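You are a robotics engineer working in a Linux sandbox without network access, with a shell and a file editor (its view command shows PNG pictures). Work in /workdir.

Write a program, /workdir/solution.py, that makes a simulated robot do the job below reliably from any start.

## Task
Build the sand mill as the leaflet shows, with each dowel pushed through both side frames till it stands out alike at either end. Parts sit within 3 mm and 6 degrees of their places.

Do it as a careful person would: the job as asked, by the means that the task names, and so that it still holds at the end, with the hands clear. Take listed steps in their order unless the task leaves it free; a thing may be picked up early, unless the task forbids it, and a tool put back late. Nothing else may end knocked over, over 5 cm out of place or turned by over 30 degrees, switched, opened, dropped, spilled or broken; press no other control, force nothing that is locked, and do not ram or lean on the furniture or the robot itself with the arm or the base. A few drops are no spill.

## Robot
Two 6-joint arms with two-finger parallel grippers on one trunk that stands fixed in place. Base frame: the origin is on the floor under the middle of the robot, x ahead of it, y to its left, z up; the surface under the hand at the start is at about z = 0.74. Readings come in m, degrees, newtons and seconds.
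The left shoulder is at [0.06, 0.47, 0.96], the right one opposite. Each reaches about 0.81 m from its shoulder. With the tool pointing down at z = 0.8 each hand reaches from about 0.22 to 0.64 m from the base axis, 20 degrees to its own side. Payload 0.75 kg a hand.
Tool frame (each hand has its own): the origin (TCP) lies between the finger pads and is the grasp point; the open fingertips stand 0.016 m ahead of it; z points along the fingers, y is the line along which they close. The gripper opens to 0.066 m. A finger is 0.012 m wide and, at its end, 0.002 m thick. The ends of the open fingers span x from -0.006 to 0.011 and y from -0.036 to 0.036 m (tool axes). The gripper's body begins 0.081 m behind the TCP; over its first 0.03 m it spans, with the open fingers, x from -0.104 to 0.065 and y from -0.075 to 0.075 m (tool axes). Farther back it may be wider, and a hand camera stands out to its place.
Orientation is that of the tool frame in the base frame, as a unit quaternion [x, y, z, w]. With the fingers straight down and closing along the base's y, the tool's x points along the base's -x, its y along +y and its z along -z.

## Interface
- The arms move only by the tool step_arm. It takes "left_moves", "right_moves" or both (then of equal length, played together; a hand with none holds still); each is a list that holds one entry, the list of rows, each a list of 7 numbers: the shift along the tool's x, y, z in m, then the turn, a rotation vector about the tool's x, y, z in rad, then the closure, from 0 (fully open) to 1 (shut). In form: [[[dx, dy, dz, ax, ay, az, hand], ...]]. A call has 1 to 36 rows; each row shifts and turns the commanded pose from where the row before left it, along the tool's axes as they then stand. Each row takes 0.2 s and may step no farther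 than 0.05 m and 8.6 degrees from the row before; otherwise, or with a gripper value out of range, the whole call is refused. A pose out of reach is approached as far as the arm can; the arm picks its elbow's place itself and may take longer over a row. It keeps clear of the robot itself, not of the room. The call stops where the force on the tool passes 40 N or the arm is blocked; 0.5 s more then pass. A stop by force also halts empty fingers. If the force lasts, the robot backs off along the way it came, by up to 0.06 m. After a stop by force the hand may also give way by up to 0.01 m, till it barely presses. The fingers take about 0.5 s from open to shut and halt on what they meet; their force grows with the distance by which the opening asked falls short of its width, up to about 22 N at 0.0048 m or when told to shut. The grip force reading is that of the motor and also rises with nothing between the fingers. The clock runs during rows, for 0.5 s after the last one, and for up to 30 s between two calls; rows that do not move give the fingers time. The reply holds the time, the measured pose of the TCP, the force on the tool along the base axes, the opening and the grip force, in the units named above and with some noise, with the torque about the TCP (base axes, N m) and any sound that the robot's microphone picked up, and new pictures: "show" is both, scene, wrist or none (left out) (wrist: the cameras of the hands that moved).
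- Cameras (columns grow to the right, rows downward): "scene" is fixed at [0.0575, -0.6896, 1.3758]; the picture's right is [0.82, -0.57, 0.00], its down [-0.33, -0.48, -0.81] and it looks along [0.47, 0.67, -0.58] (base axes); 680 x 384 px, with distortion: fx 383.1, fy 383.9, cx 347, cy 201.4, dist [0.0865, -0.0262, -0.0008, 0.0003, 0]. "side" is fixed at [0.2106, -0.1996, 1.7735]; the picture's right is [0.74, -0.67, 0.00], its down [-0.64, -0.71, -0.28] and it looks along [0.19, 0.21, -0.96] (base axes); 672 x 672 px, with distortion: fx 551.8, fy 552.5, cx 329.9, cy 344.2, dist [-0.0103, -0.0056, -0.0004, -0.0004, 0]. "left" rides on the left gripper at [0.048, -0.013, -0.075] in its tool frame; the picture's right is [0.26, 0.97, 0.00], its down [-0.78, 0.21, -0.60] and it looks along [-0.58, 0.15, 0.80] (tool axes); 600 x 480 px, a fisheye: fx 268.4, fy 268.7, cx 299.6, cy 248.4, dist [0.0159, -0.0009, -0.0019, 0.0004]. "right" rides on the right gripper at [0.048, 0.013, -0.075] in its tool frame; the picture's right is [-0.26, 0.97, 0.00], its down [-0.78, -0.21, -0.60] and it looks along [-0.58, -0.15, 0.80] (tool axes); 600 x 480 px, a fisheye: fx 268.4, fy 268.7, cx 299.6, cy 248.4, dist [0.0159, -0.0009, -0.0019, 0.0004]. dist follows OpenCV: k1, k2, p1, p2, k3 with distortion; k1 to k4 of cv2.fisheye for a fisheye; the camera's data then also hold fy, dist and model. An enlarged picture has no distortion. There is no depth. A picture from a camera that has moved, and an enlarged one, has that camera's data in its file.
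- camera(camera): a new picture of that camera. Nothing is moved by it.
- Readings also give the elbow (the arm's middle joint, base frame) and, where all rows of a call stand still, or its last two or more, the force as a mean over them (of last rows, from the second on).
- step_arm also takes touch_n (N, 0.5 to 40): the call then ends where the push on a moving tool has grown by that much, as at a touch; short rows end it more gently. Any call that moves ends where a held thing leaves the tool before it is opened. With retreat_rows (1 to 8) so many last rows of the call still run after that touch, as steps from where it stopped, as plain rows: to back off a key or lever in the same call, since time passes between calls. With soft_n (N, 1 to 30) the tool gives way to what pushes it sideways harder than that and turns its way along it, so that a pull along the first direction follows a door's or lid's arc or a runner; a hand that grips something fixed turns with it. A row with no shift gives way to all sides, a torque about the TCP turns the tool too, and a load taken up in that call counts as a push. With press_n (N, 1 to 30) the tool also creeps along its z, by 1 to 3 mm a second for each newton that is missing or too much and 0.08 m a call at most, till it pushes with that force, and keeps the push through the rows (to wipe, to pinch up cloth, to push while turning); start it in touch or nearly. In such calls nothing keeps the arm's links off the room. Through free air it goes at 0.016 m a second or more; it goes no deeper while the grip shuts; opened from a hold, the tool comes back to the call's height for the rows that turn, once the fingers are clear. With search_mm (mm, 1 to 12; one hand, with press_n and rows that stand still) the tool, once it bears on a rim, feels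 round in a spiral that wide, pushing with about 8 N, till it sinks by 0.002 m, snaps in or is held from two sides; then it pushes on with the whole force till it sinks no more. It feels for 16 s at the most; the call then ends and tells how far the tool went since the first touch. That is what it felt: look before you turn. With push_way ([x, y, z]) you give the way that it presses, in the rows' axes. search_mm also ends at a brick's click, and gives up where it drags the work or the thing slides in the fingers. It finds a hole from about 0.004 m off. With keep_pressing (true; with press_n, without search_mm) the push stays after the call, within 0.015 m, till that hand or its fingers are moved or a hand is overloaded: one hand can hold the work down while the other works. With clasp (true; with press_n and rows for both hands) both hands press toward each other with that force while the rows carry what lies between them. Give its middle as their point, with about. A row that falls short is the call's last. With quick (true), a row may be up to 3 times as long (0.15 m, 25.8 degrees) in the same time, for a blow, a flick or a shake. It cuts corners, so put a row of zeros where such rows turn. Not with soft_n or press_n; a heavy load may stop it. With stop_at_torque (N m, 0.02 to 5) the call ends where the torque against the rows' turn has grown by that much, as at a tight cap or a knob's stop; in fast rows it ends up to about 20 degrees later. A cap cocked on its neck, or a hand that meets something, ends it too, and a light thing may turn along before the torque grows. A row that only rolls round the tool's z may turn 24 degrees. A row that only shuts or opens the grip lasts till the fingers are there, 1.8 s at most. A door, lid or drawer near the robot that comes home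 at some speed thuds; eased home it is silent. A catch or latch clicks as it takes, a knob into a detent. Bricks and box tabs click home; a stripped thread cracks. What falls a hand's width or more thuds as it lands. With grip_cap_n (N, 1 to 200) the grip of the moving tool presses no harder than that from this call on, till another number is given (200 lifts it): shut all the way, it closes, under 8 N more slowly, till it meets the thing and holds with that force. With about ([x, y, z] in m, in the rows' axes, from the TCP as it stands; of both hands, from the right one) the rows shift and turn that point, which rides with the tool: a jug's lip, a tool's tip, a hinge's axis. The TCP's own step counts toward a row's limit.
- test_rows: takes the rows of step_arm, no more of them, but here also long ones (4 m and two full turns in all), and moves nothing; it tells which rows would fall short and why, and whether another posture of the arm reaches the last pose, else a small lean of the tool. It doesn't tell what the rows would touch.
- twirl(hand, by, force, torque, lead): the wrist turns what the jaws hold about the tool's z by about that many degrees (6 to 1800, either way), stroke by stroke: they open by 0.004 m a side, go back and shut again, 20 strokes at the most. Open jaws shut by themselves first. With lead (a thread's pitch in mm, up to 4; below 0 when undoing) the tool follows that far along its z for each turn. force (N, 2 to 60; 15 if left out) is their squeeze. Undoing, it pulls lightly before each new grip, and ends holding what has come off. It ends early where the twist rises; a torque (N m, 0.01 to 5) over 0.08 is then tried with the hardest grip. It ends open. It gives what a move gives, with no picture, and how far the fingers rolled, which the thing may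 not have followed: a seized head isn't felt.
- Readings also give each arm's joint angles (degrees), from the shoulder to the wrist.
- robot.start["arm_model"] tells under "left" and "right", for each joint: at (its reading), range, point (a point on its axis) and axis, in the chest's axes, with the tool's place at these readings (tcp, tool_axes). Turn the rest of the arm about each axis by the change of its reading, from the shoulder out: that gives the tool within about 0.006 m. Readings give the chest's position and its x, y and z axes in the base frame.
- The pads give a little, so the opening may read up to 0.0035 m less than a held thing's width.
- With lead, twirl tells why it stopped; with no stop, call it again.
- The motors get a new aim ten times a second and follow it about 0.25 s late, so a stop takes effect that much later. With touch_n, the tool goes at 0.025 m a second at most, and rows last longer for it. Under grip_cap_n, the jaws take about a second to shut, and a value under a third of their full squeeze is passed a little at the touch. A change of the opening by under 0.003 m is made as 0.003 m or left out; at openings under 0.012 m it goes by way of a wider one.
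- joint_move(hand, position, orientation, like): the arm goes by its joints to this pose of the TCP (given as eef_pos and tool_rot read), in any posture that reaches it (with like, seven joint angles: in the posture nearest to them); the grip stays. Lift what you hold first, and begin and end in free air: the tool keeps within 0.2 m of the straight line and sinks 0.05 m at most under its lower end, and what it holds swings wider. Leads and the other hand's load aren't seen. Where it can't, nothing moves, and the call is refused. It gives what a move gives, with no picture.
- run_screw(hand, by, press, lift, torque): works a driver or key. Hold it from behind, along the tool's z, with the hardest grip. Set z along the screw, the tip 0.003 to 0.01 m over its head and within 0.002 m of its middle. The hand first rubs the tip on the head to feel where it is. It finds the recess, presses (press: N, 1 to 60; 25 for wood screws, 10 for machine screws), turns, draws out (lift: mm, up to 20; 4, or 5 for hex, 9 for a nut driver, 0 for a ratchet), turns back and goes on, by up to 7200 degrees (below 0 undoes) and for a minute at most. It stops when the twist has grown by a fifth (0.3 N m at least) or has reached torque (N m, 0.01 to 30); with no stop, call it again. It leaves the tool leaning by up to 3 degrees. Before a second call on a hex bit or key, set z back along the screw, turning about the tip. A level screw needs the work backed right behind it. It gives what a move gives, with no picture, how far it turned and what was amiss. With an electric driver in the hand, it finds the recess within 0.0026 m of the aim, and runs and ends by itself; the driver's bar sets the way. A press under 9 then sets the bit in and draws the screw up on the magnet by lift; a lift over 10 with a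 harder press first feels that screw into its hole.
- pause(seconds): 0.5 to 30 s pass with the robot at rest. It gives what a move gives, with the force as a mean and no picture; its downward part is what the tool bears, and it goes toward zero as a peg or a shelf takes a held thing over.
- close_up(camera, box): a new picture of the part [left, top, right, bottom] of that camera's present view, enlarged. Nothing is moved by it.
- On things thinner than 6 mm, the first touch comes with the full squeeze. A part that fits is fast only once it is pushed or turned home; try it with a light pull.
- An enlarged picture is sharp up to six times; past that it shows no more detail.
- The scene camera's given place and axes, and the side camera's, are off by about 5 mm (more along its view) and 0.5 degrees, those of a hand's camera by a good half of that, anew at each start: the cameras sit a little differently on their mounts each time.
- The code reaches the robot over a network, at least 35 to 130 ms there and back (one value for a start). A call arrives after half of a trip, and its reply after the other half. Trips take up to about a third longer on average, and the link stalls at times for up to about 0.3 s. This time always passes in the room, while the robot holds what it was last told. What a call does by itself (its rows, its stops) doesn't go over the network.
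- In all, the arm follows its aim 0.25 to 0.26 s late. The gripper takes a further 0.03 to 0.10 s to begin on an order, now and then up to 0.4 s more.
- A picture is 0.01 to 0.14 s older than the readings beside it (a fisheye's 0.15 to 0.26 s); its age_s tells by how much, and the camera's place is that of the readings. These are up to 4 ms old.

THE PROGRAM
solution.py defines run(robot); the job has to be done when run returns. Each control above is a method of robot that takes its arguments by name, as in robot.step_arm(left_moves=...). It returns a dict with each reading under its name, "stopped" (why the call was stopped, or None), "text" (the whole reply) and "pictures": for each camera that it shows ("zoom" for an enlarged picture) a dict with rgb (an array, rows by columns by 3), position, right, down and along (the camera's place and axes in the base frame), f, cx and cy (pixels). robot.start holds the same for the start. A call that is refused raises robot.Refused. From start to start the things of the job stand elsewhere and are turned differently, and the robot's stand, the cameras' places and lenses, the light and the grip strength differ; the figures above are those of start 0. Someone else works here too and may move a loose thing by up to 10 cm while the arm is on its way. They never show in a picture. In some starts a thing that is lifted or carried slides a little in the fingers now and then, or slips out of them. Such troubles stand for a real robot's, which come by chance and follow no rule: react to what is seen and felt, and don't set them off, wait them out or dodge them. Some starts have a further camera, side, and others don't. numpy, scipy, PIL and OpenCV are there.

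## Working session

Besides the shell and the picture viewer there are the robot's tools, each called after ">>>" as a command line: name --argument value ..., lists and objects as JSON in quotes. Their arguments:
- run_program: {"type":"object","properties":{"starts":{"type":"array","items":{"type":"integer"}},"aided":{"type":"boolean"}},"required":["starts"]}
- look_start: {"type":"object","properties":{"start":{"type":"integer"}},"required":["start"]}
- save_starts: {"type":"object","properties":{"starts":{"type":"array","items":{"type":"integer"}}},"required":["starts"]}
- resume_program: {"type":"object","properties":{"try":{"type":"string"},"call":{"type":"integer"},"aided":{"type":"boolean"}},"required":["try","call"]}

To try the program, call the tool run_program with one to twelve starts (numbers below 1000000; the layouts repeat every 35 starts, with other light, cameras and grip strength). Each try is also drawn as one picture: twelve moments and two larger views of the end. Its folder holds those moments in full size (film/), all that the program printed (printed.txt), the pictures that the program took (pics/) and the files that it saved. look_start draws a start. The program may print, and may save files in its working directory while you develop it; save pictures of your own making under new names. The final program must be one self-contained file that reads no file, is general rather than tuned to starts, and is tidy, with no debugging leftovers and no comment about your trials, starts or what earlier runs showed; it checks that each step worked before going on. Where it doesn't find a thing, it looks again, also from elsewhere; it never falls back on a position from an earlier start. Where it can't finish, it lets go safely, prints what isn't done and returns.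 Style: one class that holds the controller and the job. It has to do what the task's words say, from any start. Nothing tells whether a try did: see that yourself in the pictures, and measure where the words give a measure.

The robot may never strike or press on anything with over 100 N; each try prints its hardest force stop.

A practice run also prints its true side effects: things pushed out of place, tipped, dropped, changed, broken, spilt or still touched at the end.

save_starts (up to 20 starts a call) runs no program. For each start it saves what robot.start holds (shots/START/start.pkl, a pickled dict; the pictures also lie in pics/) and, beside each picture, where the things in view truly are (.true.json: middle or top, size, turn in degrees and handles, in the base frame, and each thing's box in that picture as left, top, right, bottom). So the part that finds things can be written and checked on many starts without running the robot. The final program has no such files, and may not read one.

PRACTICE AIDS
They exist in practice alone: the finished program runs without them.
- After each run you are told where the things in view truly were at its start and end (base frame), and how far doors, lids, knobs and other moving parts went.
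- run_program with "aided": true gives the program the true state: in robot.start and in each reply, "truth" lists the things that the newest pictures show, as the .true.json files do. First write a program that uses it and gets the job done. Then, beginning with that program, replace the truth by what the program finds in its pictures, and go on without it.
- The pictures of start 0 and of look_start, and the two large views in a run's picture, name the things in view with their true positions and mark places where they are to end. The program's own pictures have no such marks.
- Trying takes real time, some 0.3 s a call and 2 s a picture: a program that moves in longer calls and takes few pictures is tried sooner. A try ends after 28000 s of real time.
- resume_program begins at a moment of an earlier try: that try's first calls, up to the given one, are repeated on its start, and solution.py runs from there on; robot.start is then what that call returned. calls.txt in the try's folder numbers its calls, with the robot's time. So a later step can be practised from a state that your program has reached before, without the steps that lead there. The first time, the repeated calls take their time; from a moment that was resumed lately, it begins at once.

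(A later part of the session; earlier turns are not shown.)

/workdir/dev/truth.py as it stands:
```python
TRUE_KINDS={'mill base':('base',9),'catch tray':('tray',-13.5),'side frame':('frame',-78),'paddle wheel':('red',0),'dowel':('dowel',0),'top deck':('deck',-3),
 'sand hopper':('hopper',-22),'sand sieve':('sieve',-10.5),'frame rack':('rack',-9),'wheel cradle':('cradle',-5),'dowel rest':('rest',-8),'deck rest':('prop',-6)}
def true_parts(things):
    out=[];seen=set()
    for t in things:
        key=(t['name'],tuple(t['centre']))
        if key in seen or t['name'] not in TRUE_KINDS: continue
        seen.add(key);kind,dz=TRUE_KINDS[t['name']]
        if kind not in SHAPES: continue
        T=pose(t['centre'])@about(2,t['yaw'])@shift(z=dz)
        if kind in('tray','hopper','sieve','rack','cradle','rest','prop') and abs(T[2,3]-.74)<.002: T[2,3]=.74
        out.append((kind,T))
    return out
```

```bash
cd /workdir && cat src/i_job.py
```

```text
    # ------------------------------------------------------------ the job

    def across_frames(self, x, z):
        """The pose midway between the frames at a place of their outline, its y leading through both."""
        a, b = (apply(self.place(name), np.array([x, 0, z]) * MM) for name in self.frames)
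        base = self.place("base")[:3, :3]
        y = unit(a - b) * np.sign((a - b) @ base[:, 1])
        ahead = unit(np.cross(y, base[:, 2]))
        return pose((a + b) / 2, np.column_stack([ahead, y, np.cross(ahead, y)]))

    def turn_costs(self, hand, goal, away):
        """The turns that leave the held part as it is, and how hard it is to set it in each."""
        name = self.held(hand)
        turns = symmetries(self.kind[name], 5)
        cost = self.efforts(hand, goal @ turns @ inv(self.local[name]), self.opening[hand] + 1, 0,
                            self.obstacles(but=[name]), away)
        if np.isinf(cost.min()):
            self.hold[hand] = None
            raise Setback(f"the {name} lies badly in the fingers")
        order = np.argsort(cost)[:np.isfinite(cost).sum()]
        return turns[order], cost[order]

    def offset(self, name, goal, way):
        """How far the part's leading end is beside its line into the goal, and how far it has to go."""
        points = SHAPES[self.kind[name]]["points"]
        ahead = points @ goal[:3, :3].T @ way
        points = points[ahead > ahead.max() - 13 * MM]
        rest = apply(goal, points) - apply(self.place(name), points)
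        return norm(rest - np.outer(rest @ way, way)).max() / MM, (rest @ way).max() / MM

    def bring(self, hand, goal):
        """The pose of the tool at which the held part is at the goal."""
        return goal @ inv(self.local[self.held(hand)])

    def jostled(self, mm=0.7, lean=0.3):
        """Allows for the mill having given way to a touch: it slides, and its frames lean in their slots."""
        self.loosen("base", spread((mm, mm, 0.05), (0.03, 0.03, 0.4 * mm)))
        together, coupled = np.zeros(len(self.cover)), self.parent["deck"] == "base"
        for name in self.kind:
            if self.parent[name] == "base" and name != "tray":
                motion = np.r_[0, 0, 0, X] if name in self.frames else np.r_[-Y * self.local[name][2, 3], 0, 0, 0]
                together[self.block[name]] = own = adjoint(inv(self.local[name])) @ motion * lean * DEG
                self.loosen(name, spread(0.1, 0.05) + np.outer(own, own) * (0.02 if coupled else 0.5))
        self.cover += np.outer(together, together)

    def line_up(self, hand, goal, way, distance, mates, mouth=None):
        """Brings the held part in line with the goal, that many millimetres before it, as both cameras see it."""
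        name = self.held(hand)
        for _ in range(4):
            self.line(hand, self.bring(hand, pose(-distance * MM * way) @ goal()), 0.3)
            self.loosen(name, self.slip(name, 0.5, 1))
            before = self.offset(name, goal(), way)[0]
            if not any([self.look(eye, *mates, name, at=mouth)[-1] for eye in (OTHER[hand], hand)]):
                raise Setback(f"the {name} has slipped", name)
            say('   lined up',before,self.offset(name, goal(), way))
            if self.offset(name, goal(), way)[0] < 1.5:
                return

    def advance(self, hand, goal, depth, way=-Z):
        """Moves the held part that way to the goal; False if it is stopped. Around the mouth, which lies so many
        millimetres before the goal, it goes in small steps, and it enters only in line."""
        name, stalls, waits = self.held(hand), 0, 0
        aside, left = self.offset(name, goal(), way)
        least = left
        while left > 1.2 and stalls < 3:
            wait = depth - 1 < left < depth + 6 and aside > 1.0 and waits < 6
            step = max(0, left - 14, min(left - 3, depth + 3) if left > depth - 4 else 0)
            to_go = max(left, depth + 2) if wait else step - 2 * stalls
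            self.line(hand, self.bring(hand, pose(-to_go * MM * way) @ goal()), 0.12, to_go > depth - 2 and not stalls)
            aside, left = self.offset(name, goal(), way)
            waits, stalls, least = waits + wait, 0 if wait or least - left > 1 else stalls + 1, min(least, left)
            say('   advance %.1f -> %.1f aside %.1f'%(to_go,left,aside),self.reply[hand+'_ft_force'])
        return left < 3

    def enter(self, hand, goal, mates):
        """Brings the held dowel's tip into the hole of the nearer frame."""
        name, way = self.held(hand), goal()[:3, 1]
        for _ in range(5):
            self.line_up(hand, goal, way, 81, mates, apply(goal(), -0.028 * Y))
            self.advance(hand, lambda: goal() @ shift(y=-70.5), 5.5, way)
            self.jostled(0.7, 1.2)
            self.loosen(name, self.slip(name, 0.5, 2))
            for eye in (OTHER[hand], hand):
                self.look(eye, *mates, name)
            say('   ENTERED',self.offset(name, goal(), way))
            if self.offset(name, goal(), way)[1] < 73.5:
                return
        raise Setback(f"the {name} doesn't find its hole")

    def feed(self, hand, goal, mates, end):
        """Pushes the held dowel on, a little at a time, till it has `end` millimetres to go. The hand only leads
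        the dowel's rear end. Where it gets no farther, it circles as it goes, and so does a wheel in the other hand."""
        name, other, way = self.held(hand), OTHER[hand], goal()[:3, 1]
        wheel, turn = self.held(other), (inv(goal()) @ self.place(hand))[:3, :3]

        def to_go():
            return (goal() - self.place(name))[:3, 3] @ way / MM

        def aside():
            rest = (goal() - self.place(wheel))[:3, 3]
            return rest - rest @ way * way

        stalls, sag = 0, np.zeros(3)
        while to_go() > end:
            if stalls > 7:
                raise Setback(f"the {name} doesn't go through")
            before, radius = to_go(), (0, 1.2, 1.8, 2.4)[stalls % 4]
            if wheel and before > 60 and norm(aside()) > 0.9 * MM:
                self.line(other, pose(aside()) @ self.place(other), 0.12, False)
            hold = shift(y=-40) @ pose(turn=turn) @ pose(-apply(self.local[name], -0.04 * Y))
            for _ in range(3):
                if to_go() < end - 1:
                    break
                if radius:
                    share = np.linspace(0, 1, 9)[1:]
                    x, z = radius * np.array([np.sin(7 * share), np.cos(7 * share)])
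                    self.line(hand, goal() @ shift(y=-1.5 - to_go()) @ pose(-sag) @ hold, 0.12, False)
                    paths = {hand: goal() @ shift(x, 4 * share - to_go(), z) @ pose(-sag) @ hold}
                    if wheel:
                        paths[other] = pose(aside()) @ shift(z=2 * x * (1 - share)) @ self.place(other)
                    self.play(paths)
                else:
                    self.line(hand, goal() @ shift(y=3.5 - to_go()) @ pose(-sag) @ hold, 0.12, False)
                    rear = apply(inv(goal()) @ self.place(name), -0.04 * Y)
                    sag = np.clip(sag + 0.3 * rear * [1, 0, 1], -2 * MM, 2 * MM)
                say('   feed r%.1f'%radius,mmdeg(inv(goal())@self.place(name)@shift(y=-40))+[0,40,0,0,0,0],self.reply[hand+'_ft_force'],self.reply[other+'_ft_force'])
            self.jostled(0.7, 1.2)
            self.loosen(name, self.slip(name, 0.5, 2))
            for eye in (other, hand):
                self.look(eye, *mates, name)
            say('   FED',mmdeg(inv(goal())@self.place(name)),wheel and np.round((inv(goal())@self.place(wheel))[:3,3]/MM,1),'lean',[round(self.lean(f),1) for f in self.frames],'base',mmdeg(self.place('base'))[[0,1,5]])
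            stalls = stalls + 1 if to_go() > before - 3 else 0

    def seat(self, name, target, depth, mates, parent, force=4):
        """Sets a part straight down into its place, which it enters by that many millimetres."""
        away = (depth + 20) * MM * Z
        hand = self.fetch(name, self.worth(name, target()[None], away))
        turn = self.turn_costs(hand, target(), away)[0][0]
        tools = self.bring(hand, shift(z=[0, depth + 20]) @ target() @ turn)
        self.clear_for(hand, tools, None)
        self.go(hand, self.joints(hand, tools[1]))
        self.check_hold(hand)
        self.watch(OTHER[hand], apply(target(), SHAPES[self.kind[name]]["points"].mean(0) / 2), [name, *mates],
                   hand_shapes(hand, tools[0], self.opening[hand] + SLACK))
        if self.look(OTHER[hand], *mates, name, close=True)[0] is False:
            raise Setback(f"the {mates[0]} isn't where it was", mates[0])
        for _ in range(3):
            self.line_up(hand, lambda: target() @ turn, -Z, depth + 6, mates)
            if self.advance(hand, lambda: target() @ turn, depth):
                self.press(hand, -force * Z)
            self.jostled()
            self.loosen(name, self.slip(name, 2, 1.5))
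            for eye in (hand, OTHER[hand]):
                self.look(eye, *mates, name)
            if self.offset(name, target() @ turn, -Z)[1] < 3:
                break
            self.line(hand, shift(z=8) @ self.place(hand), 0.15, False)
        else:
            self.hold[hand] = None
            raise Setback(f"the {name} didn't go in")
        self.let_go(hand, parent, steady=target() @ turn if name in self.frames else None)
        self.fitted[name] = target
        self.jostled(0.7, 1.5)
        self.look(OTHER[hand], *mates, name, close=True)
        self.settle(name)

    def first_hold(self, name, target, away, hands):
        value = self.worth(name, target[None], away, hands)
        return {hand: np.where(np.arange(len(value[hand])) == 0, value[hand], np.inf) for hand in HANDS}

    def axle(self, dowel, hole, wheel):
        """Holds a wheel between the frames and pushes a dowel through all three."""
        def target():
            return self.across_frames(*HOLES[hole])

        holder, pusher, along = self.holder, OTHER[self.holder], 0.11 * target()[:3, 1]
        self.review()
        self.clear_site()
        if self.best_grasp(wheel, self.first_hold(wheel, target(), 0.06 * Z, [holder]), [holder])[0] > 7:
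            self.put_aside(wheel, holder)
        self.fetch(dowel, self.first_hold(dowel, target(), along, [pusher]))
        self.fetch(wheel, self.first_hold(wheel, target(), 0.06 * Z, [holder]))
        rolls, roll_costs = self.turn_costs(pusher, target(), along)
        pushing = self.joints(pusher, self.bring(pusher, target() @ rolls @ shift(y=-30)))
        best = (np.inf,)
        for turn, cost in zip(*self.turn_costs(holder, target(), 0.06 * Z)):
            shapes = [s for tool in self.bring(holder, shift(z=[0, 40]) @ target() @ turn) for s in hand_shapes(holder, tool, 52)]
            gap = self.gaps(pusher, pushing, boxes_of(shapes), 11)
            total = cost + roll_costs + 3 * np.maximum(1 - gap / 0.04, 0) ** 2
            if total.min() < best[0]:
                best = (total.min(), turn, rolls[total.argmin()], gap[total.argmin()])
        _, turn, roll, gap = best
        say('   pair',best[0],gap)
        self.go(pusher, self.joints(pusher, self.bring(pusher, target() @ roll @ shift(y=-110))))
        self.check_hold(pusher)
        self.go(holder, self.joints(holder, self.bring(holder, self.across_frames(0, 165) @ turn)))
        self.check_hold(holder)
        self.look(holder, "base", *self.frames)
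        way = (target() @ roll)[:3, 1]

        def waiting():
            return pose(-MM * way) @ target() @ turn

        self.line_up(holder, waiting, -Z, 62, self.frames)
        self.advance(holder, lambda: shift(z=26) @ waiting(), 14)
        self.line(pusher, self.bring(pusher, target() @ roll @ shift(y=-88)), 0.3)
        self.loosen(wheel, self.slip(wheel, 1, 2))
        for eye in (pusher, holder):
            self.look(eye, *self.frames, wheel, at=self.place(wheel)[:3, 3])
        if not self.advance(holder, waiting, 40):
            raise Setback(f"the {wheel} wheel didn't go in")
        for _ in range(2):
            self.loosen(wheel, self.slip(wheel, 0.2, 1))
            self.look(holder, *self.frames, wheel)
            self.trim(holder, self.bring(holder, waiting()), 0.7)
        say('   HOLDER gap',self.gaps(holder,self.q[holder],self.obstacles(but=[wheel]),self.opening[holder])/MM,'tool',mmdeg(inv(target())@self.place(holder)@shift(3.5,0,16)@about(0,180)),'lean',[round(self.lean(f),1) for f in self.frames])
        for hand in HANDS:
            self.limit_grip(hand, 4)
        self.enter(pusher, lambda: target() @ roll, self.frames)
        self.feed(pusher, lambda: target() @ roll, ["base", *self.frames], 27)
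        self.fitted[wheel] = self.fitted[dowel] = target
        self.let_go(holder, "base", 110)
        self.limit_grip(holder, 200)
        self.loosen(wheel, spread((1, 2, 1), (1, 15, 1)))
        self.brace(holder, way, dowel, self.sweep(pusher, way, 40))
        self.push_home(pusher, target, roll, ["base", *self.frames])

    def sweep(self, hand, way, length):
        """The room that a hand needs to go on that way for so many millimetres."""
        return [shape for share in (0.5, 1)
                for shape in hand_shapes(hand, pose(share * length * MM * way) @ self.place(hand), 24)]

    def push_home(self, hand, target, roll, mates):
        """Pushes a dowel on till its tip is through the far frame, and the rest of the way with the fingertips."""
        name = self.held(hand)
        self.feed(hand, lambda: target() @ roll, mates, 14)
        status(self)
        self.fitted[name] = target
        self.let_go(hand, "base", 25)
        self.limit_grip(hand, 200)
        self.jostled(0.7, 1)
        self.loosen(name, spread((0.3, 1.5, 0.3), 0.5))
        self.nudge(name, [hand], braced=True)
        self.settle()

    def lean(self, frame):
        return (inv(self.place("base")) @ self.place(frame))[1, 2] / DEG

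    def off_centre(self, dowel):
        return (inv(self.fitted[dowel]()) @ self.place(dowel))[1, 3] / MM

    def vagueness(self, name):
        """How far, in millimetres, a fitted part's ends may be from where they are thought to be in the mill."""
        kind = self.kind[name]
        scale = np.repeat([1, norm(SHAPES[kind]["points"]).max()], 3)
        if HOLDS[kind]["axis"] is not None:
            scale[3 + HOLDS[kind]["axis"]] = 0
        return np.sqrt((np.diag(self.doubt(name, "base")) * scale ** 2).max()) / MM

    def examine(self, *names):
        """Measures fitted parts against the base, from new places as long as one of them is in doubt."""
        for hand in HANDS:
            self.look(hand, "base", *names)
        for hand in HANDS * 2 + (None,):
            vague = [name for name in names if self.vagueness(name) > 0.8]
            say('   vague',[(n,round(self.vagueness(n),2)) for n in names])
            if not vague:
                return
            if hand is None:
                raise Setback(f"the {vague[0]} isn't where it was put", vague[0])
            self.watch(hand, apply(self.place(vague[0]), SHAPES[self.kind[vague[0]]]["points"]).mean(0), ["base", *vague])
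            self.look(hand, "base", *names, close=True)

    def brace_plan(self, hand, way, watched=None, keep_clear=()):
        """The cost, the tool's pose on the base, and the opening with which a hand would brace the mill.
        Bare frames are held by two tabs, each with one finger; later one finger holds the deck."""
        xs, middle, height, opening = ((-35, 0, 35), -5.3, 139, FULL_OPENING) if "deck" in self.fitted else (
            (-74, 74), 6, 157, 45.6)
        base = self.place("base")
        tips = shift(np.array(xs), np.sign(way @ base[:3, 1]) * middle, height)[:, None, None]
        tools = (tips @ about(1, range(-30, 31, 15))[:, None] @ about(0, 180) @ about(2, [0, 180])).reshape(-1, 4, 4)
        tools = tools @ shift(-3.5, 0, -16)
        beside = self.beside(way) @ base @ tools
        cost = self.efforts(hand, beside, opening - SLACK, 0, self.obstacles(more=keep_clear), 0 * Z)
        for k in np.flatnonzero(np.isfinite(cost)):
            q = self.joints(hand, beside[k])
            cost[k] += 0.3 * np.abs(q - self.q[hand]).max()
            if watched:
                gap = self.gaps(hand, q, boxes_of(keep_clear), opening)
                cost[k] += 4 * max(1 - gap / 0.04, 0) ** 2 - 0.4 * self.insight(hand, beside[k], watched)
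        return cost.min(), tools[cost.argmin()], opening

    def beside(self, way):
        """The shift that takes bracing fingers clear of frames which lean that way."""
        lean = max(self.lean(name) * np.sign(way @ self.place("base")[:3, 1]) for name in self.frames)
        return pose((5 * MM + 0.16 * DEG * (lean if "deck" in self.fitted else max(lean, 0))) * way)

    def brace(self, hand, way, watched=None, keep_clear=()):
        """Stands the frames upright and holds them against a push that way: leaning, they would clamp a dowel."""
        cost, tool, opening = self.brace_plan(hand, way, watched, keep_clear)
        if np.isinf(cost):
            raise Setback(f"the {hand} hand can't steady the frames")
        mates = [name for name in ("base", *self.frames, "deck") if name in self.fitted or name == "base"]
        if not watched:
            self.clear_for(hand, self.place("base") @ tool @ shift(z=[0, -45]), opening)
        self.set_opening(hand, opening)
        self.go(hand, self.joints(hand, self.beside(way) @ self.place("base") @ tool @ shift(z=-45)), not watched)
        self.look(hand, *mates)
        for back in (18, 0):
            self.line(hand, self.beside(way) @ self.place("base") @ tool @ shift(z=-back), 0.3)
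        self.line(hand, self.place("base") @ tool, 0.1, False)
        self.jostled(0.4, 2.5)
        for name in self.frames:
            if self.lean(name) * way @ self.place("base")[:3, 1] > 0:
                self.learn(self.rates(name, "base")[3:4], np.eye(1) / DEG ** 2, np.array([self.lean(name) / DEG]))
        self.look(hand, *mates)
        say('   braced',mmdeg(inv(self.place("base") @ tool)@self.place(hand)),'lean',[round(self.lean(f),1) for f in self.frames])

    def unbrace(self, hand, way):
        self.line(hand, pose(4 * MM * way) @ self.place(hand) @ shift(z=-3), 0.15)
        self.line(hand, self.place(hand) @ shift(z=-45), 0.4)
        self.jostled(0.3, 1.5)

    def nudge(self, dowel, hands=HANDS, braced=False):
        """Pushes a dowel by its end, with shut fingertips, till it stands out alike. Gripped, it would bind."""
        target, sign = self.fitted[dowel], -np.sign(self.off_centre(dowel))
        way, turns = sign * target()[:3, 1], symmetries("dowel", 5)
        tips = turns[turns[:, 1, 1] * sign > 0] @ FINGERTIP

        def tool(to_go, tip):
            return pose(-to_go * MM * way) @ target() @ tip

        def left():
            return -sign * self.off_centre(dowel)

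        costs = {hand: self.efforts(hand, tool(0, tips), -SLACK, 0, self.obstacles(but=[dowel]), (left() + 15) * MM * way)
                 + np.nan_to_num(np.abs(self.joints(hand, tool(0, tips)) - self.q[hand]).max(1)) * (4 if braced else 0.3)
                 for hand in hands}
        hand = min(hands, key=lambda h: costs[h].min())
        if np.isinf(costs[hand].min()):
            raise Setback(f"the end of the {dowel} is out of reach")
        tip, mates = tips[costs[hand].argmin()], ["base", *self.frames, dowel]
        self.set_opening(hand, 0)
        self.go(hand, self.joints(hand, tool(left() + 15, tip)), not braced)
        if not braced:
            self.brace(OTHER[hand], way, dowel, self.sweep(hand, way, left() + 15))
        for eye in (OTHER[hand], hand):
            self.look(eye, *mates, at=apply(self.place(dowel), np.zeros(3)) if eye != hand else None)
        self.trim(hand, tool(left() + 4, tip), 1.0)
        for _ in range(10):
            say('   nudge left',left(),mmdeg(inv(tool(left(),tip))@self.place(hand)),'lean',[round(self.lean(f),1) for f in self.frames],self.reply[hand+'_ft_force'])
            if left() < 0.7:
                break
            self.line(hand, tool(max(left() - 8, 0.25 * left() - 0.5), tip), 0.1, False)
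            pushed = max((self.place(hand) - tool(left(), tip))[:3, 3] @ way, 0)
            self.local[dowel] = inv(self.place("base")) @ pose(pushed * way) @ self.place(dowel)
            self.jostled(0.4, 0.7)
            self.loosen(dowel, spread((0.2, 1, 0.2), 0.2))
            for eye in (OTHER[hand], hand):
                self.look(eye, *mates)
        self.line(hand, tool(20, tip), 0.3)
        self.unbrace(OTHER[hand], way)

    def settle(self, *more):
        """Sees to it that the frames stand upright and the dowels stand out alike, and checks that the other
        parts sit in their places."""
        dowels = [name for name in self.dowels if name in self.fitted]
        names = [name for name in self.fitted if name in (*self.frames, *dowels, "deck", *more)]
        for _ in range(8):
            self.examine(*names)
            status(self)
            lean = max(map(self.lean, self.frames), key=abs) if {*self.frames} <= {*names} else 0
            worst = max(dowels, key=lambda name: abs(self.off_centre(name)), default=None)
            if abs(lean) > 1.3:
                way = np.sign(lean) * self.place("base")[:3, 1]
                hand = min(HANDS, key=lambda h: self.brace_plan(h, way)[0])
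                self.brace(hand, way)
                self.unbrace(hand, way)
            elif worst and abs(self.off_centre(worst)) > 1.7:
                self.nudge(worst)
            else:
                break
        else:
            raise Setback("the mill doesn't come straight")
        for name in more:
            off = inv(self.fitted[name]()) @ self.place(name)
            if name not in WHEELS and (norm(off[:3, 3]) > 2.8 * MM or off[2, 2] < np.cos(5 * DEG)):
                del self.fitted[name]
                raise Setback(f"the {name} doesn't sit in its place")

    def pin(self, dowel, hole):
        """Pushes a dowel through the tabs above the deck."""
        def target():
            return self.across_frames(*HOLES[hole])

        along = 0.11 * target()[:3, 1]
        hand = self.fetch(dowel, self.first_hold(dowel, target(), along, HANDS))
        roll = self.turn_costs(hand, target(), along)[0][0]
        tools = self.bring(hand, target() @ roll @ shift(y=[0, -50, -100]))
        self.clear_for(hand, tools, None)
        self.go(hand, self.joints(hand, tools[2]))
        self.check_hold(hand)
        way = (target() @ roll)[:3, 1]
        self.brace(OTHER[hand], way, "deck", self.sweep(hand, way, 100))
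        self.limit_grip(hand, 4)
        self.enter(hand, lambda: target() @ roll, ["deck", *self.frames])
        self.push_home(hand, target, roll, ["base", "deck", *self.frames])
```

```bash
cd /workdir && cat src/k_run.py dev/x_all.py dev/harness.py dev/lib.py
```

```text
    def assemble(self):
        """Does the steps of the leaflet that are still to do."""
        if self.missing(*HOLDS):
            self.survey()
        if not self.fitted:
            self.place_base()
            back = inv(self.place("base"))
            self.frames = sorted(NAMES["frame"], key=lambda name: self.place(name)[0, 3])
            self.dowels = sorted(NAMES["dowel"], key=lambda name: norm((back @ self.place(name))[:3, 3]))
            self.first_side = np.sign((back @ self.place(self.frames[0]))[1, 3])

        def on(part, x=0, y=0, z=0):
            return lambda: self.place(part) @ shift(x, y, z)

        steps = [(self.seat, "tray", on("base", z=-12), 12, ["base"], "base"),
                 (self.seat, self.frames[0], on("base", y=25 * self.first_side), 11, ["base"], "base"),
                 (self.seat, self.frames[1], on("base", y=-25 * self.first_side), 11, ["base"], "base"),
                 (self.axle, self.dowels[0], "low axle", "yellow"),
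                 (self.axle, self.dowels[1], "high axle", "red"),
                 (self.seat, "deck", lambda: self.across_frames(0, 140), 27, self.frames, "base"),
                 (self.pin, self.dowels[2], "low pin"),
                 (self.pin, self.dowels[3], "high pin"),
                 (self.seat, "hopper", on("deck", -14, 0, -6), 12, ["deck"], "deck"),
                 (self.seat, "sieve", on("hopper", z=37), 7, ["deck", "hopper"], "hopper")]
        for step, name, *details in steps:
            if name not in self.fitted:
                step(name, *details)
        self.settle("hopper", "sieve")

    # ------------------------------------------------------------ setbacks

    def withdraw(self, hand):
        """Takes a hand out of a narrow place, the way that it came."""
        name = self.held(hand)
        if name in self.fitted:
            return self.let_go(hand, "base", 30 if name in self.dowels else 110)
        if name is None:
            if self.closure[hand] == 1:
                self.set_opening(hand, self.opening[hand] + SLACK, 3)
            way = -self.place(hand)[:3, 2]
        elif name in self.dowels and self.gaps(hand, self.q[hand], boxes_of([(SITE, self.place("base"))])) < -0.04:
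            way = -self.place(name)[:3, 1]
        else:
            way = Z
        tools = pose(np.arange(0, 0.121, 0.01)[:, None] * way) @ self.place(hand)
        q = self.joints(hand, tools)
        reach = np.isfinite(q).all(1).cumprod().sum()
        gaps = self.gaps(hand, q[:reach], self.obstacles(hand)).clip(max=0.015)
        if gaps.argmax():
            self.line(hand, tools[gaps.argmax()], 0.15, False)

    def recover(self, *suspects):
        """After a setback: frees the hands, and finds out where everything is."""
        self.aim = dict.fromkeys(HANDS)
        self.take(self.robot.pause(seconds=1.0))
        lost = [name for name in suspects if name in self.kind and self.parent[name] not in HANDS]
        for hand in HANDS:
            name = self.held(hand)
            if name and self.opening[hand] < 1:
                self.attach(name, None)
                self.fitted.pop(name, None)
                self.local[name][2, 3] = TABLE_TOP
                lost.append(name)
        for hand in sorted(HANDS, key=lambda hand: self.held(hand) not in self.dowels):
            self.withdraw(hand)
        for hand in HANDS:
            self.limit_grip(hand, 200)
        for hand in HANDS:
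            name = self.held(hand)
            if name in suspects:
                self.loosen(name, self.jolt(name))
                if not self.held(OTHER[hand]):
                    self.watch(OTHER[hand], self.place(name)[:3, 3], [name])
                    self.look(OTHER[hand], name)
                self.look(hand, name)
        if self.fitted:
            self.jostled(2, 2)
        for name in lost:
            self.find(name)
        for name in WHEELS:
            if self.parent.get(name) in HANDS:
                self.put_aside(name, self.holder)
        if not self.missing(*HOLDS) and not any(map(self.held, HANDS)):
            self.review()
            self.settle()

    def build(self):
        """Builds the mill, and takes the work up again after setbacks. True if it is done."""
        trouble, tries = None, {}
        while max(tries.values(), default=0) < 6:
            try:
                if trouble:
                    self.recover(*trouble.args[1:])
                self.assemble()
                return True
            except (Setback, self.robot.Refused) as error:
                print("Setback:", error.args[0])
                say('SETBACK',error.args,[f.name for f in traceback.extract_tb(error.__traceback__)][1:])
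                trouble, tries[len(self.fitted)] = error, tries.get(len(self.fitted), 0) + 1
        return False

    def finish(self):
        """Sets down what the hands still hold, and takes them out of the way."""
        for hand in HANDS:
            try:
                self.withdraw(hand)
                if self.held(hand):
                    self.put_aside(self.held(hand))
                self.set_opening(hand, FULL_OPENING)
                self.go(hand, self.parked(hand))
            except (Setback, self.robot.Refused) as error:
                print(f"The {hand} hand stays where it is:", error.args[0])


def run(robot):
    mill = SandMill(robot)
    done = mill.build()
    mill.finish()
    if not done:
        parts = [name for kind in HOLDS for name in NAMES.get(kind, [kind]) if name not in ("base", *mill.fitted)]
        print("Not done:", ", ".join(parts) or "the last check of the mill")
exec(open('/workdir/dev/harness.py').read())
def dump():
    for n,v in(('matches',MATCHES),('pics',PICS),('servo',SERVO)): pickle.dump(v,open(n+'.pkl','wb'))
def checkpoint(name):
    f=getattr(SandMill,name)
    def g(self,*a,**k):
        try: return f(self,*a,**k)
        finally: save(self,f'{SPY.n}_{name}');dump()
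    setattr(SandMill,name,g)
for _n in('survey','place_base','seat','axle','pin','recover'): checkpoint(_n)
def run(robot):
    m,tag=begin(robot)
    try:
        done=m.build();m.finish()
        print('DONE' if done else 'NOT DONE',list(m.fitted),'t',SPY.t,'calls',SPY.n,'cpu',time.process_time())
    except Exception as e:
        print('FAILED',repr(e));say(traceback.format_exc())
    dump()
import pickle, os, sys, time, json, traceback
sys.path[:0]=['/workdir','/workdir/dev']
exec(open('/workdir/dev/truth.py').read())
np.set_printoptions(precision=2,suppress=True,linewidth=200)
def mmdeg(T): return np.round(log(T)/np.r_[[MM]*3,[DEG]*3],1)
class Spy:
    def __init__(s,r): s.r=r;s.start=r.start;s.Refused=r.Refused;s.n=0;s.pic=0;s.t=0;s.truth=[]
    known=[]
    def dog(s,truth):
        for x in truth:
            same=[y for y in s.known if y['name']==x['name']];d=[np.abs(np.subtract(x['centre'],y['centre'])).max() for y in same]
            if x['name'] in('leaflet',) or x['centre'][2]>0.95 or (d and min(d)<0.0025): continue
            if WATCH and d and min(d)<0.02: s.known.remove(same[int(np.argmin(d))]);say('  MOVED',x['name'],same[int(np.argmin(d))]['centre'],'->',x['centre'],x.get('tilt'))
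            s.known.append(x)
    def __getattr__(s,k):
        f=getattr(s.r,k)
        def g(**a):
            s.n+=1;out=f(**a);s.t=out.get('t',s.t)
            if out.get('pictures'): s.pic+=1;s.truth=out.get('truth',[])
            if k=='step_arm' and WATCH: s.dog(s.r.camera(camera='scene').get('truth') or [])
            else: s.dog(out.get('truth') or [])
            if k in('step_arm','joint_move'):
                extra=[l for l in out['text'].split('\n') if not l.startswith(('t:','left_','right_','chest','truth','left joints','right joints')) and l.strip()]
                if extra or out['stopped']: say('  TEXT',out['stopped'],' | '.join(extra)[:300])
            return out
        return g
WATCH=os.path.exists('/workdir/tmp/watch')
LOG=open('log.txt','w');SPY=None;MATCHES=[]
def say(*a):
    print(f'[{SPY.n} {SPY.t:.0f}s]',*a,file=LOG,flush=True)
def wrap(name,after=None):
    f=getattr(SandMill,name)
    def g(self,*a,**k):
        say(name,*[x for x in a if isinstance(x,(str,int,np.integer,list))and len(str(x))<60]);t=time.process_time()
        out=f(self,*a,**k)
        if after: after(self,out,*a,**k)
        return out
    setattr(SandMill,name,g)
def state(self,out,hand,*a,**k):
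    say('   ->',hand,'tcp',self.place(hand)[:3,3]/MM,'open %.1f'%self.opening[hand],'F',self.reply[hand+'_ft_force'],'grip',self.reply[hand+'_finger_force'])
for _n in('go','watch','pick','check_hold','let_go','hand_over','fetch','line_up','push_home','nudge','brace','settle','examine','move','seat','axle','pin','put_aside','survey','find','review','recover','withdraw','clear_site','place_base','finish'): wrap(_n)
for _n in('grip','press','limit_grip'): wrap(_n,state)
_trim=SandMill.trim
def trim(self,hand,T,*a,**k):
    d=mmdeg(inv(T)@self.place(hand));_trim(self,hand,T,*a,**k);say('  trim',hand,d,'->',mmdeg(inv(T)@self.place(hand)))
SandMill.trim=trim
_match=SandMill.match
def match(self,picture,name):
    cam=picture['hand']+' camera';guess=inv(self.place(cam))@self.place(name);doubt=self.doubt(name,cam)+MODEL_ERROR
    screens=self.screens(picture['hand'],self.place(cam),but=[name])
    jolt=self.jolt(name);out=_match(self,picture,name);f=self.last_fit
    MATCHES.append(dict(pic=picture['number'],name=name,kind=self.kind[name],guess=guess,doubt=doubt,jolt=jolt,out=out,pose=f and f['pose'],
        screens=[(next(k for k,v in FORMS.items() if v['solids'] is s),T,m) for s,T,m in screens]))
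    say(f"  m{len(MATCHES)-1} p{picture['number']} {picture['hand'][0]}{'' if picture.get('model')=='fisheye' else 'z'} {name}: {out}",*([f"{'WIDE' if f.get('jolted') else ''} sh {f['share']:.2f}/{f['weakest']:.2f} n {f['count']} sur {f.get('surprise',0):.0f}",mmdeg(inv(guess)@f['pose'])] if f else []))
    return out
SandMill.match=match
PICS={}
_develop=SandMill.develop
def develop(self,hand,picture):
    out=_develop(self,hand,picture);out['number']=SPY.pic
    PICS[SPY.pic]={k:v for k,v in picture.items() if k!='rgb'}|{'table':self.table_tone[hand],'hand':hand,'eye':self.place(hand+' camera')}
    return out
SandMill.develop=develop
FORMS=dict(SHAPES,f1=FINGERS[1],f2=FINGERS[-1],pl=PALMS['left'],pr=PALMS['right'],link=LINK)
SERVO=[]
_send=SandMill.send
def send(self,aims,**k):
    before=dict(self.q);_send(self,aims,**k)
    for h,p in aims.items(): SERVO.append(dict(n=SPY.n,hand=h,q0=before[h],q1=self.q[h],aims=backward(p),load=self.held(h),by=[f.name for f in traceback.extract_stack() if f.name in('trim','line','go','press','set_opening','send','play')][0]))
SandMill.send=send
def save(m,tag):
    pickle.dump(({k:v for k,v in m.__dict__.items() if k not in('robot','last_fit','fitted','lens','reply')}|{'fitted':list(m.fitted)},SPY.n,tag),open(f'state_{tag}.pkl','wb'));say('SAVED',tag)
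def start_number(): return int(os.getcwd().split('start')[-1].split('_')[0])
def begin(robot):
    global SPY
    SPY=Spy(robot);SPY.dog(robot.start.get('truth') or [])
    if robot.start['t']>0:
        d,SPY.n,tag=pickle.load(open(open('/workdir/tmp/resume.txt').read().strip(),'rb'))
        m=SandMill.__new__(SandMill);m.__dict__.update(d);m.robot=SPY;m.take(robot.start)
        return m,tag
    return SandMill(SPY),None
def steps(m,tag,todo):
    names=[n for n,_ in todo]
    try:
        for n,f in todo[names.index(tag)+1 if tag else 0:]:
            f();save(m,n)
    except Exception as e:
        print('FAILED',repr(e));say(traceback.format_exc())
    pickle.dump(MATCHES,open('matches.pkl','wb'));pickle.dump(SERVO,open('servo.pkl','wb'))
def truth_init(m):
    import tools_layout
    d=os.getcwd();os.chdir('/workdir');P=true_parts(tools_layout.things(int(d.split('start')[-1].split('_')[0])%35));os.chdir(d);n={}
    for kind,T in P:
        n[kind]=n.get(kind,0)+1
        m.add(kind+(f' {n[kind]}' if kind in('frame','dowel','red') else ''),None,T,spread((1,1,.3),(.3,.3,1)),kind)

def status(m):
    B=inv(m.place('base'));out=[]
    for n,k in m.kind.items():
        if m.carried_by(m.parent[n],'base'):
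            T=B@m.place(n);out.append(f"{n} {np.round(T[:3,3]/MM,1)}"+(f" lean {-np.degrees(T[1,2]):.1f}" if k=='frame' else ''))
    say('STATUS',*out)
    if 'truth' not in m.robot.start: return
    t=m.robot.camera(camera='scene').get('truth') or [];b=[x for x in t if x['name']=='mill base']
    if b:
        Bt=inv(pose(b[0]['centre'])@about(2,b[0]['yaw'])@shift(z=9))
        say('TRUTH',*[f"{x['name'][-5:]} {np.round(apply(Bt,x['centre'])/MM)}"+(f" t{x['tilt']}" if 'frame' in x['name'] else '') for x in t if x is not b[0] and 'tray' not in x['name'] and np.abs(apply(Bt,x['centre'])[:2]).max()<.08])
import sys,glob,pickle,time
sys.path.insert(0,'/workdir/dev');sys.path.insert(0,'/workdir')
open('/workdir/tmp/all.py','w').write(''.join(open(_f).read() for _f in sorted(glob.glob('/workdir/src/*.py'))))
exec(compile(open('/workdir/tmp/all.py').read(),'/workdir/tmp/all.py','exec'))
np.set_printoptions(precision=4,suppress=True,linewidth=200)
from mont import mont
def cam_T(p): return pose(p['position'],Rotation.from_matrix(np.array([p['right'],p['down'],p['along']]).T).as_matrix())
def mmdeg(T): return np.round(log(T)/np.r_[[MM]*3,[DEG]*3],2)
def draw(pic,items,scale=2,crop=True):
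    im=cv2.resize(pic['rgb'][:,:,::-1],None,fx=scale,fy=scale,interpolation=cv2.INTER_CUBIC);al=[]
    for sh,T,hide in items:
        m=marks(pic,sh,T,hide,10000)
        if m is None: continue
        for u,n in zip(m['pixel'],m['normal']):
            c=(u+.5)*scale-.5;t=np.array([-n[1],n[0]])*2
            cv2.line(im,tuple(((c-t)*16).astype(int)),tuple(((c+t)*16).astype(int)),(255,0,255) if scale>2 else (0,255,0),1 if scale>2 else 2,cv2.LINE_AA,4);al.append(c)
    if crop and al:
        a=np.maximum(np.min(al,0)-30,0).astype(int);b=(np.max(al,0)+30).astype(int);im=im[a[1]:b[1],a[0]:b[0]]
    return im
exec(open('/workdir/dev/truth.py').read())
from tools_layout import things as layout_things
class FakeRobot:
    def __init__(s,start): s.start=start
def set_q(m,q,opening):
    for h in HANDS:
        block=m.block[h];keep=np.exp(-np.abs(q[h]-m.q[h]).sum()/0.8)
        m.cover[block]*=keep;m.cover[:,block]*=keep
        m.loosen(h,(1-keep**2)*spread(.35,.1)+spread(.05,.015));m.local[h]=exp(keep*log(m.local[h]))
        m.local[h+' arm']=forward(q[h]+m.offsets[h]);m.q[h]=q[h];m.opening[h]=opening[h]
def fake(s):
    m=SandMill(FakeRobot(pickle.load(open(f'/workdir/shots/{s}/start.pkl','rb'))));n={}
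    for kind,T in true_parts(layout_things(s)):
        n[kind]=n.get(kind,0)+1
        m.add(kind+(f' {n[kind]}' if kind in('frame','dowel','red') else ''),None,T,spread(.5,.5),kind)
    return m
def state(run,tag):
    from mont import rundir
    d=rundir(run);f=sorted(glob.glob(f'{d}/state_{tag}*.pkl'))[0];D=pickle.load(open(f,'rb'))[0]
    m=SandMill.__new__(SandMill);m.__dict__.update(D);m.fitted=dict.fromkeys(D['fitted'])
    st=pickle.load(open('/workdir/shots/0/start.pkl','rb'));m.lens={h:st['pictures'][h] for h in HANDS};return m
if 'say' not in dir():
    def say(*a): print(*a)
```

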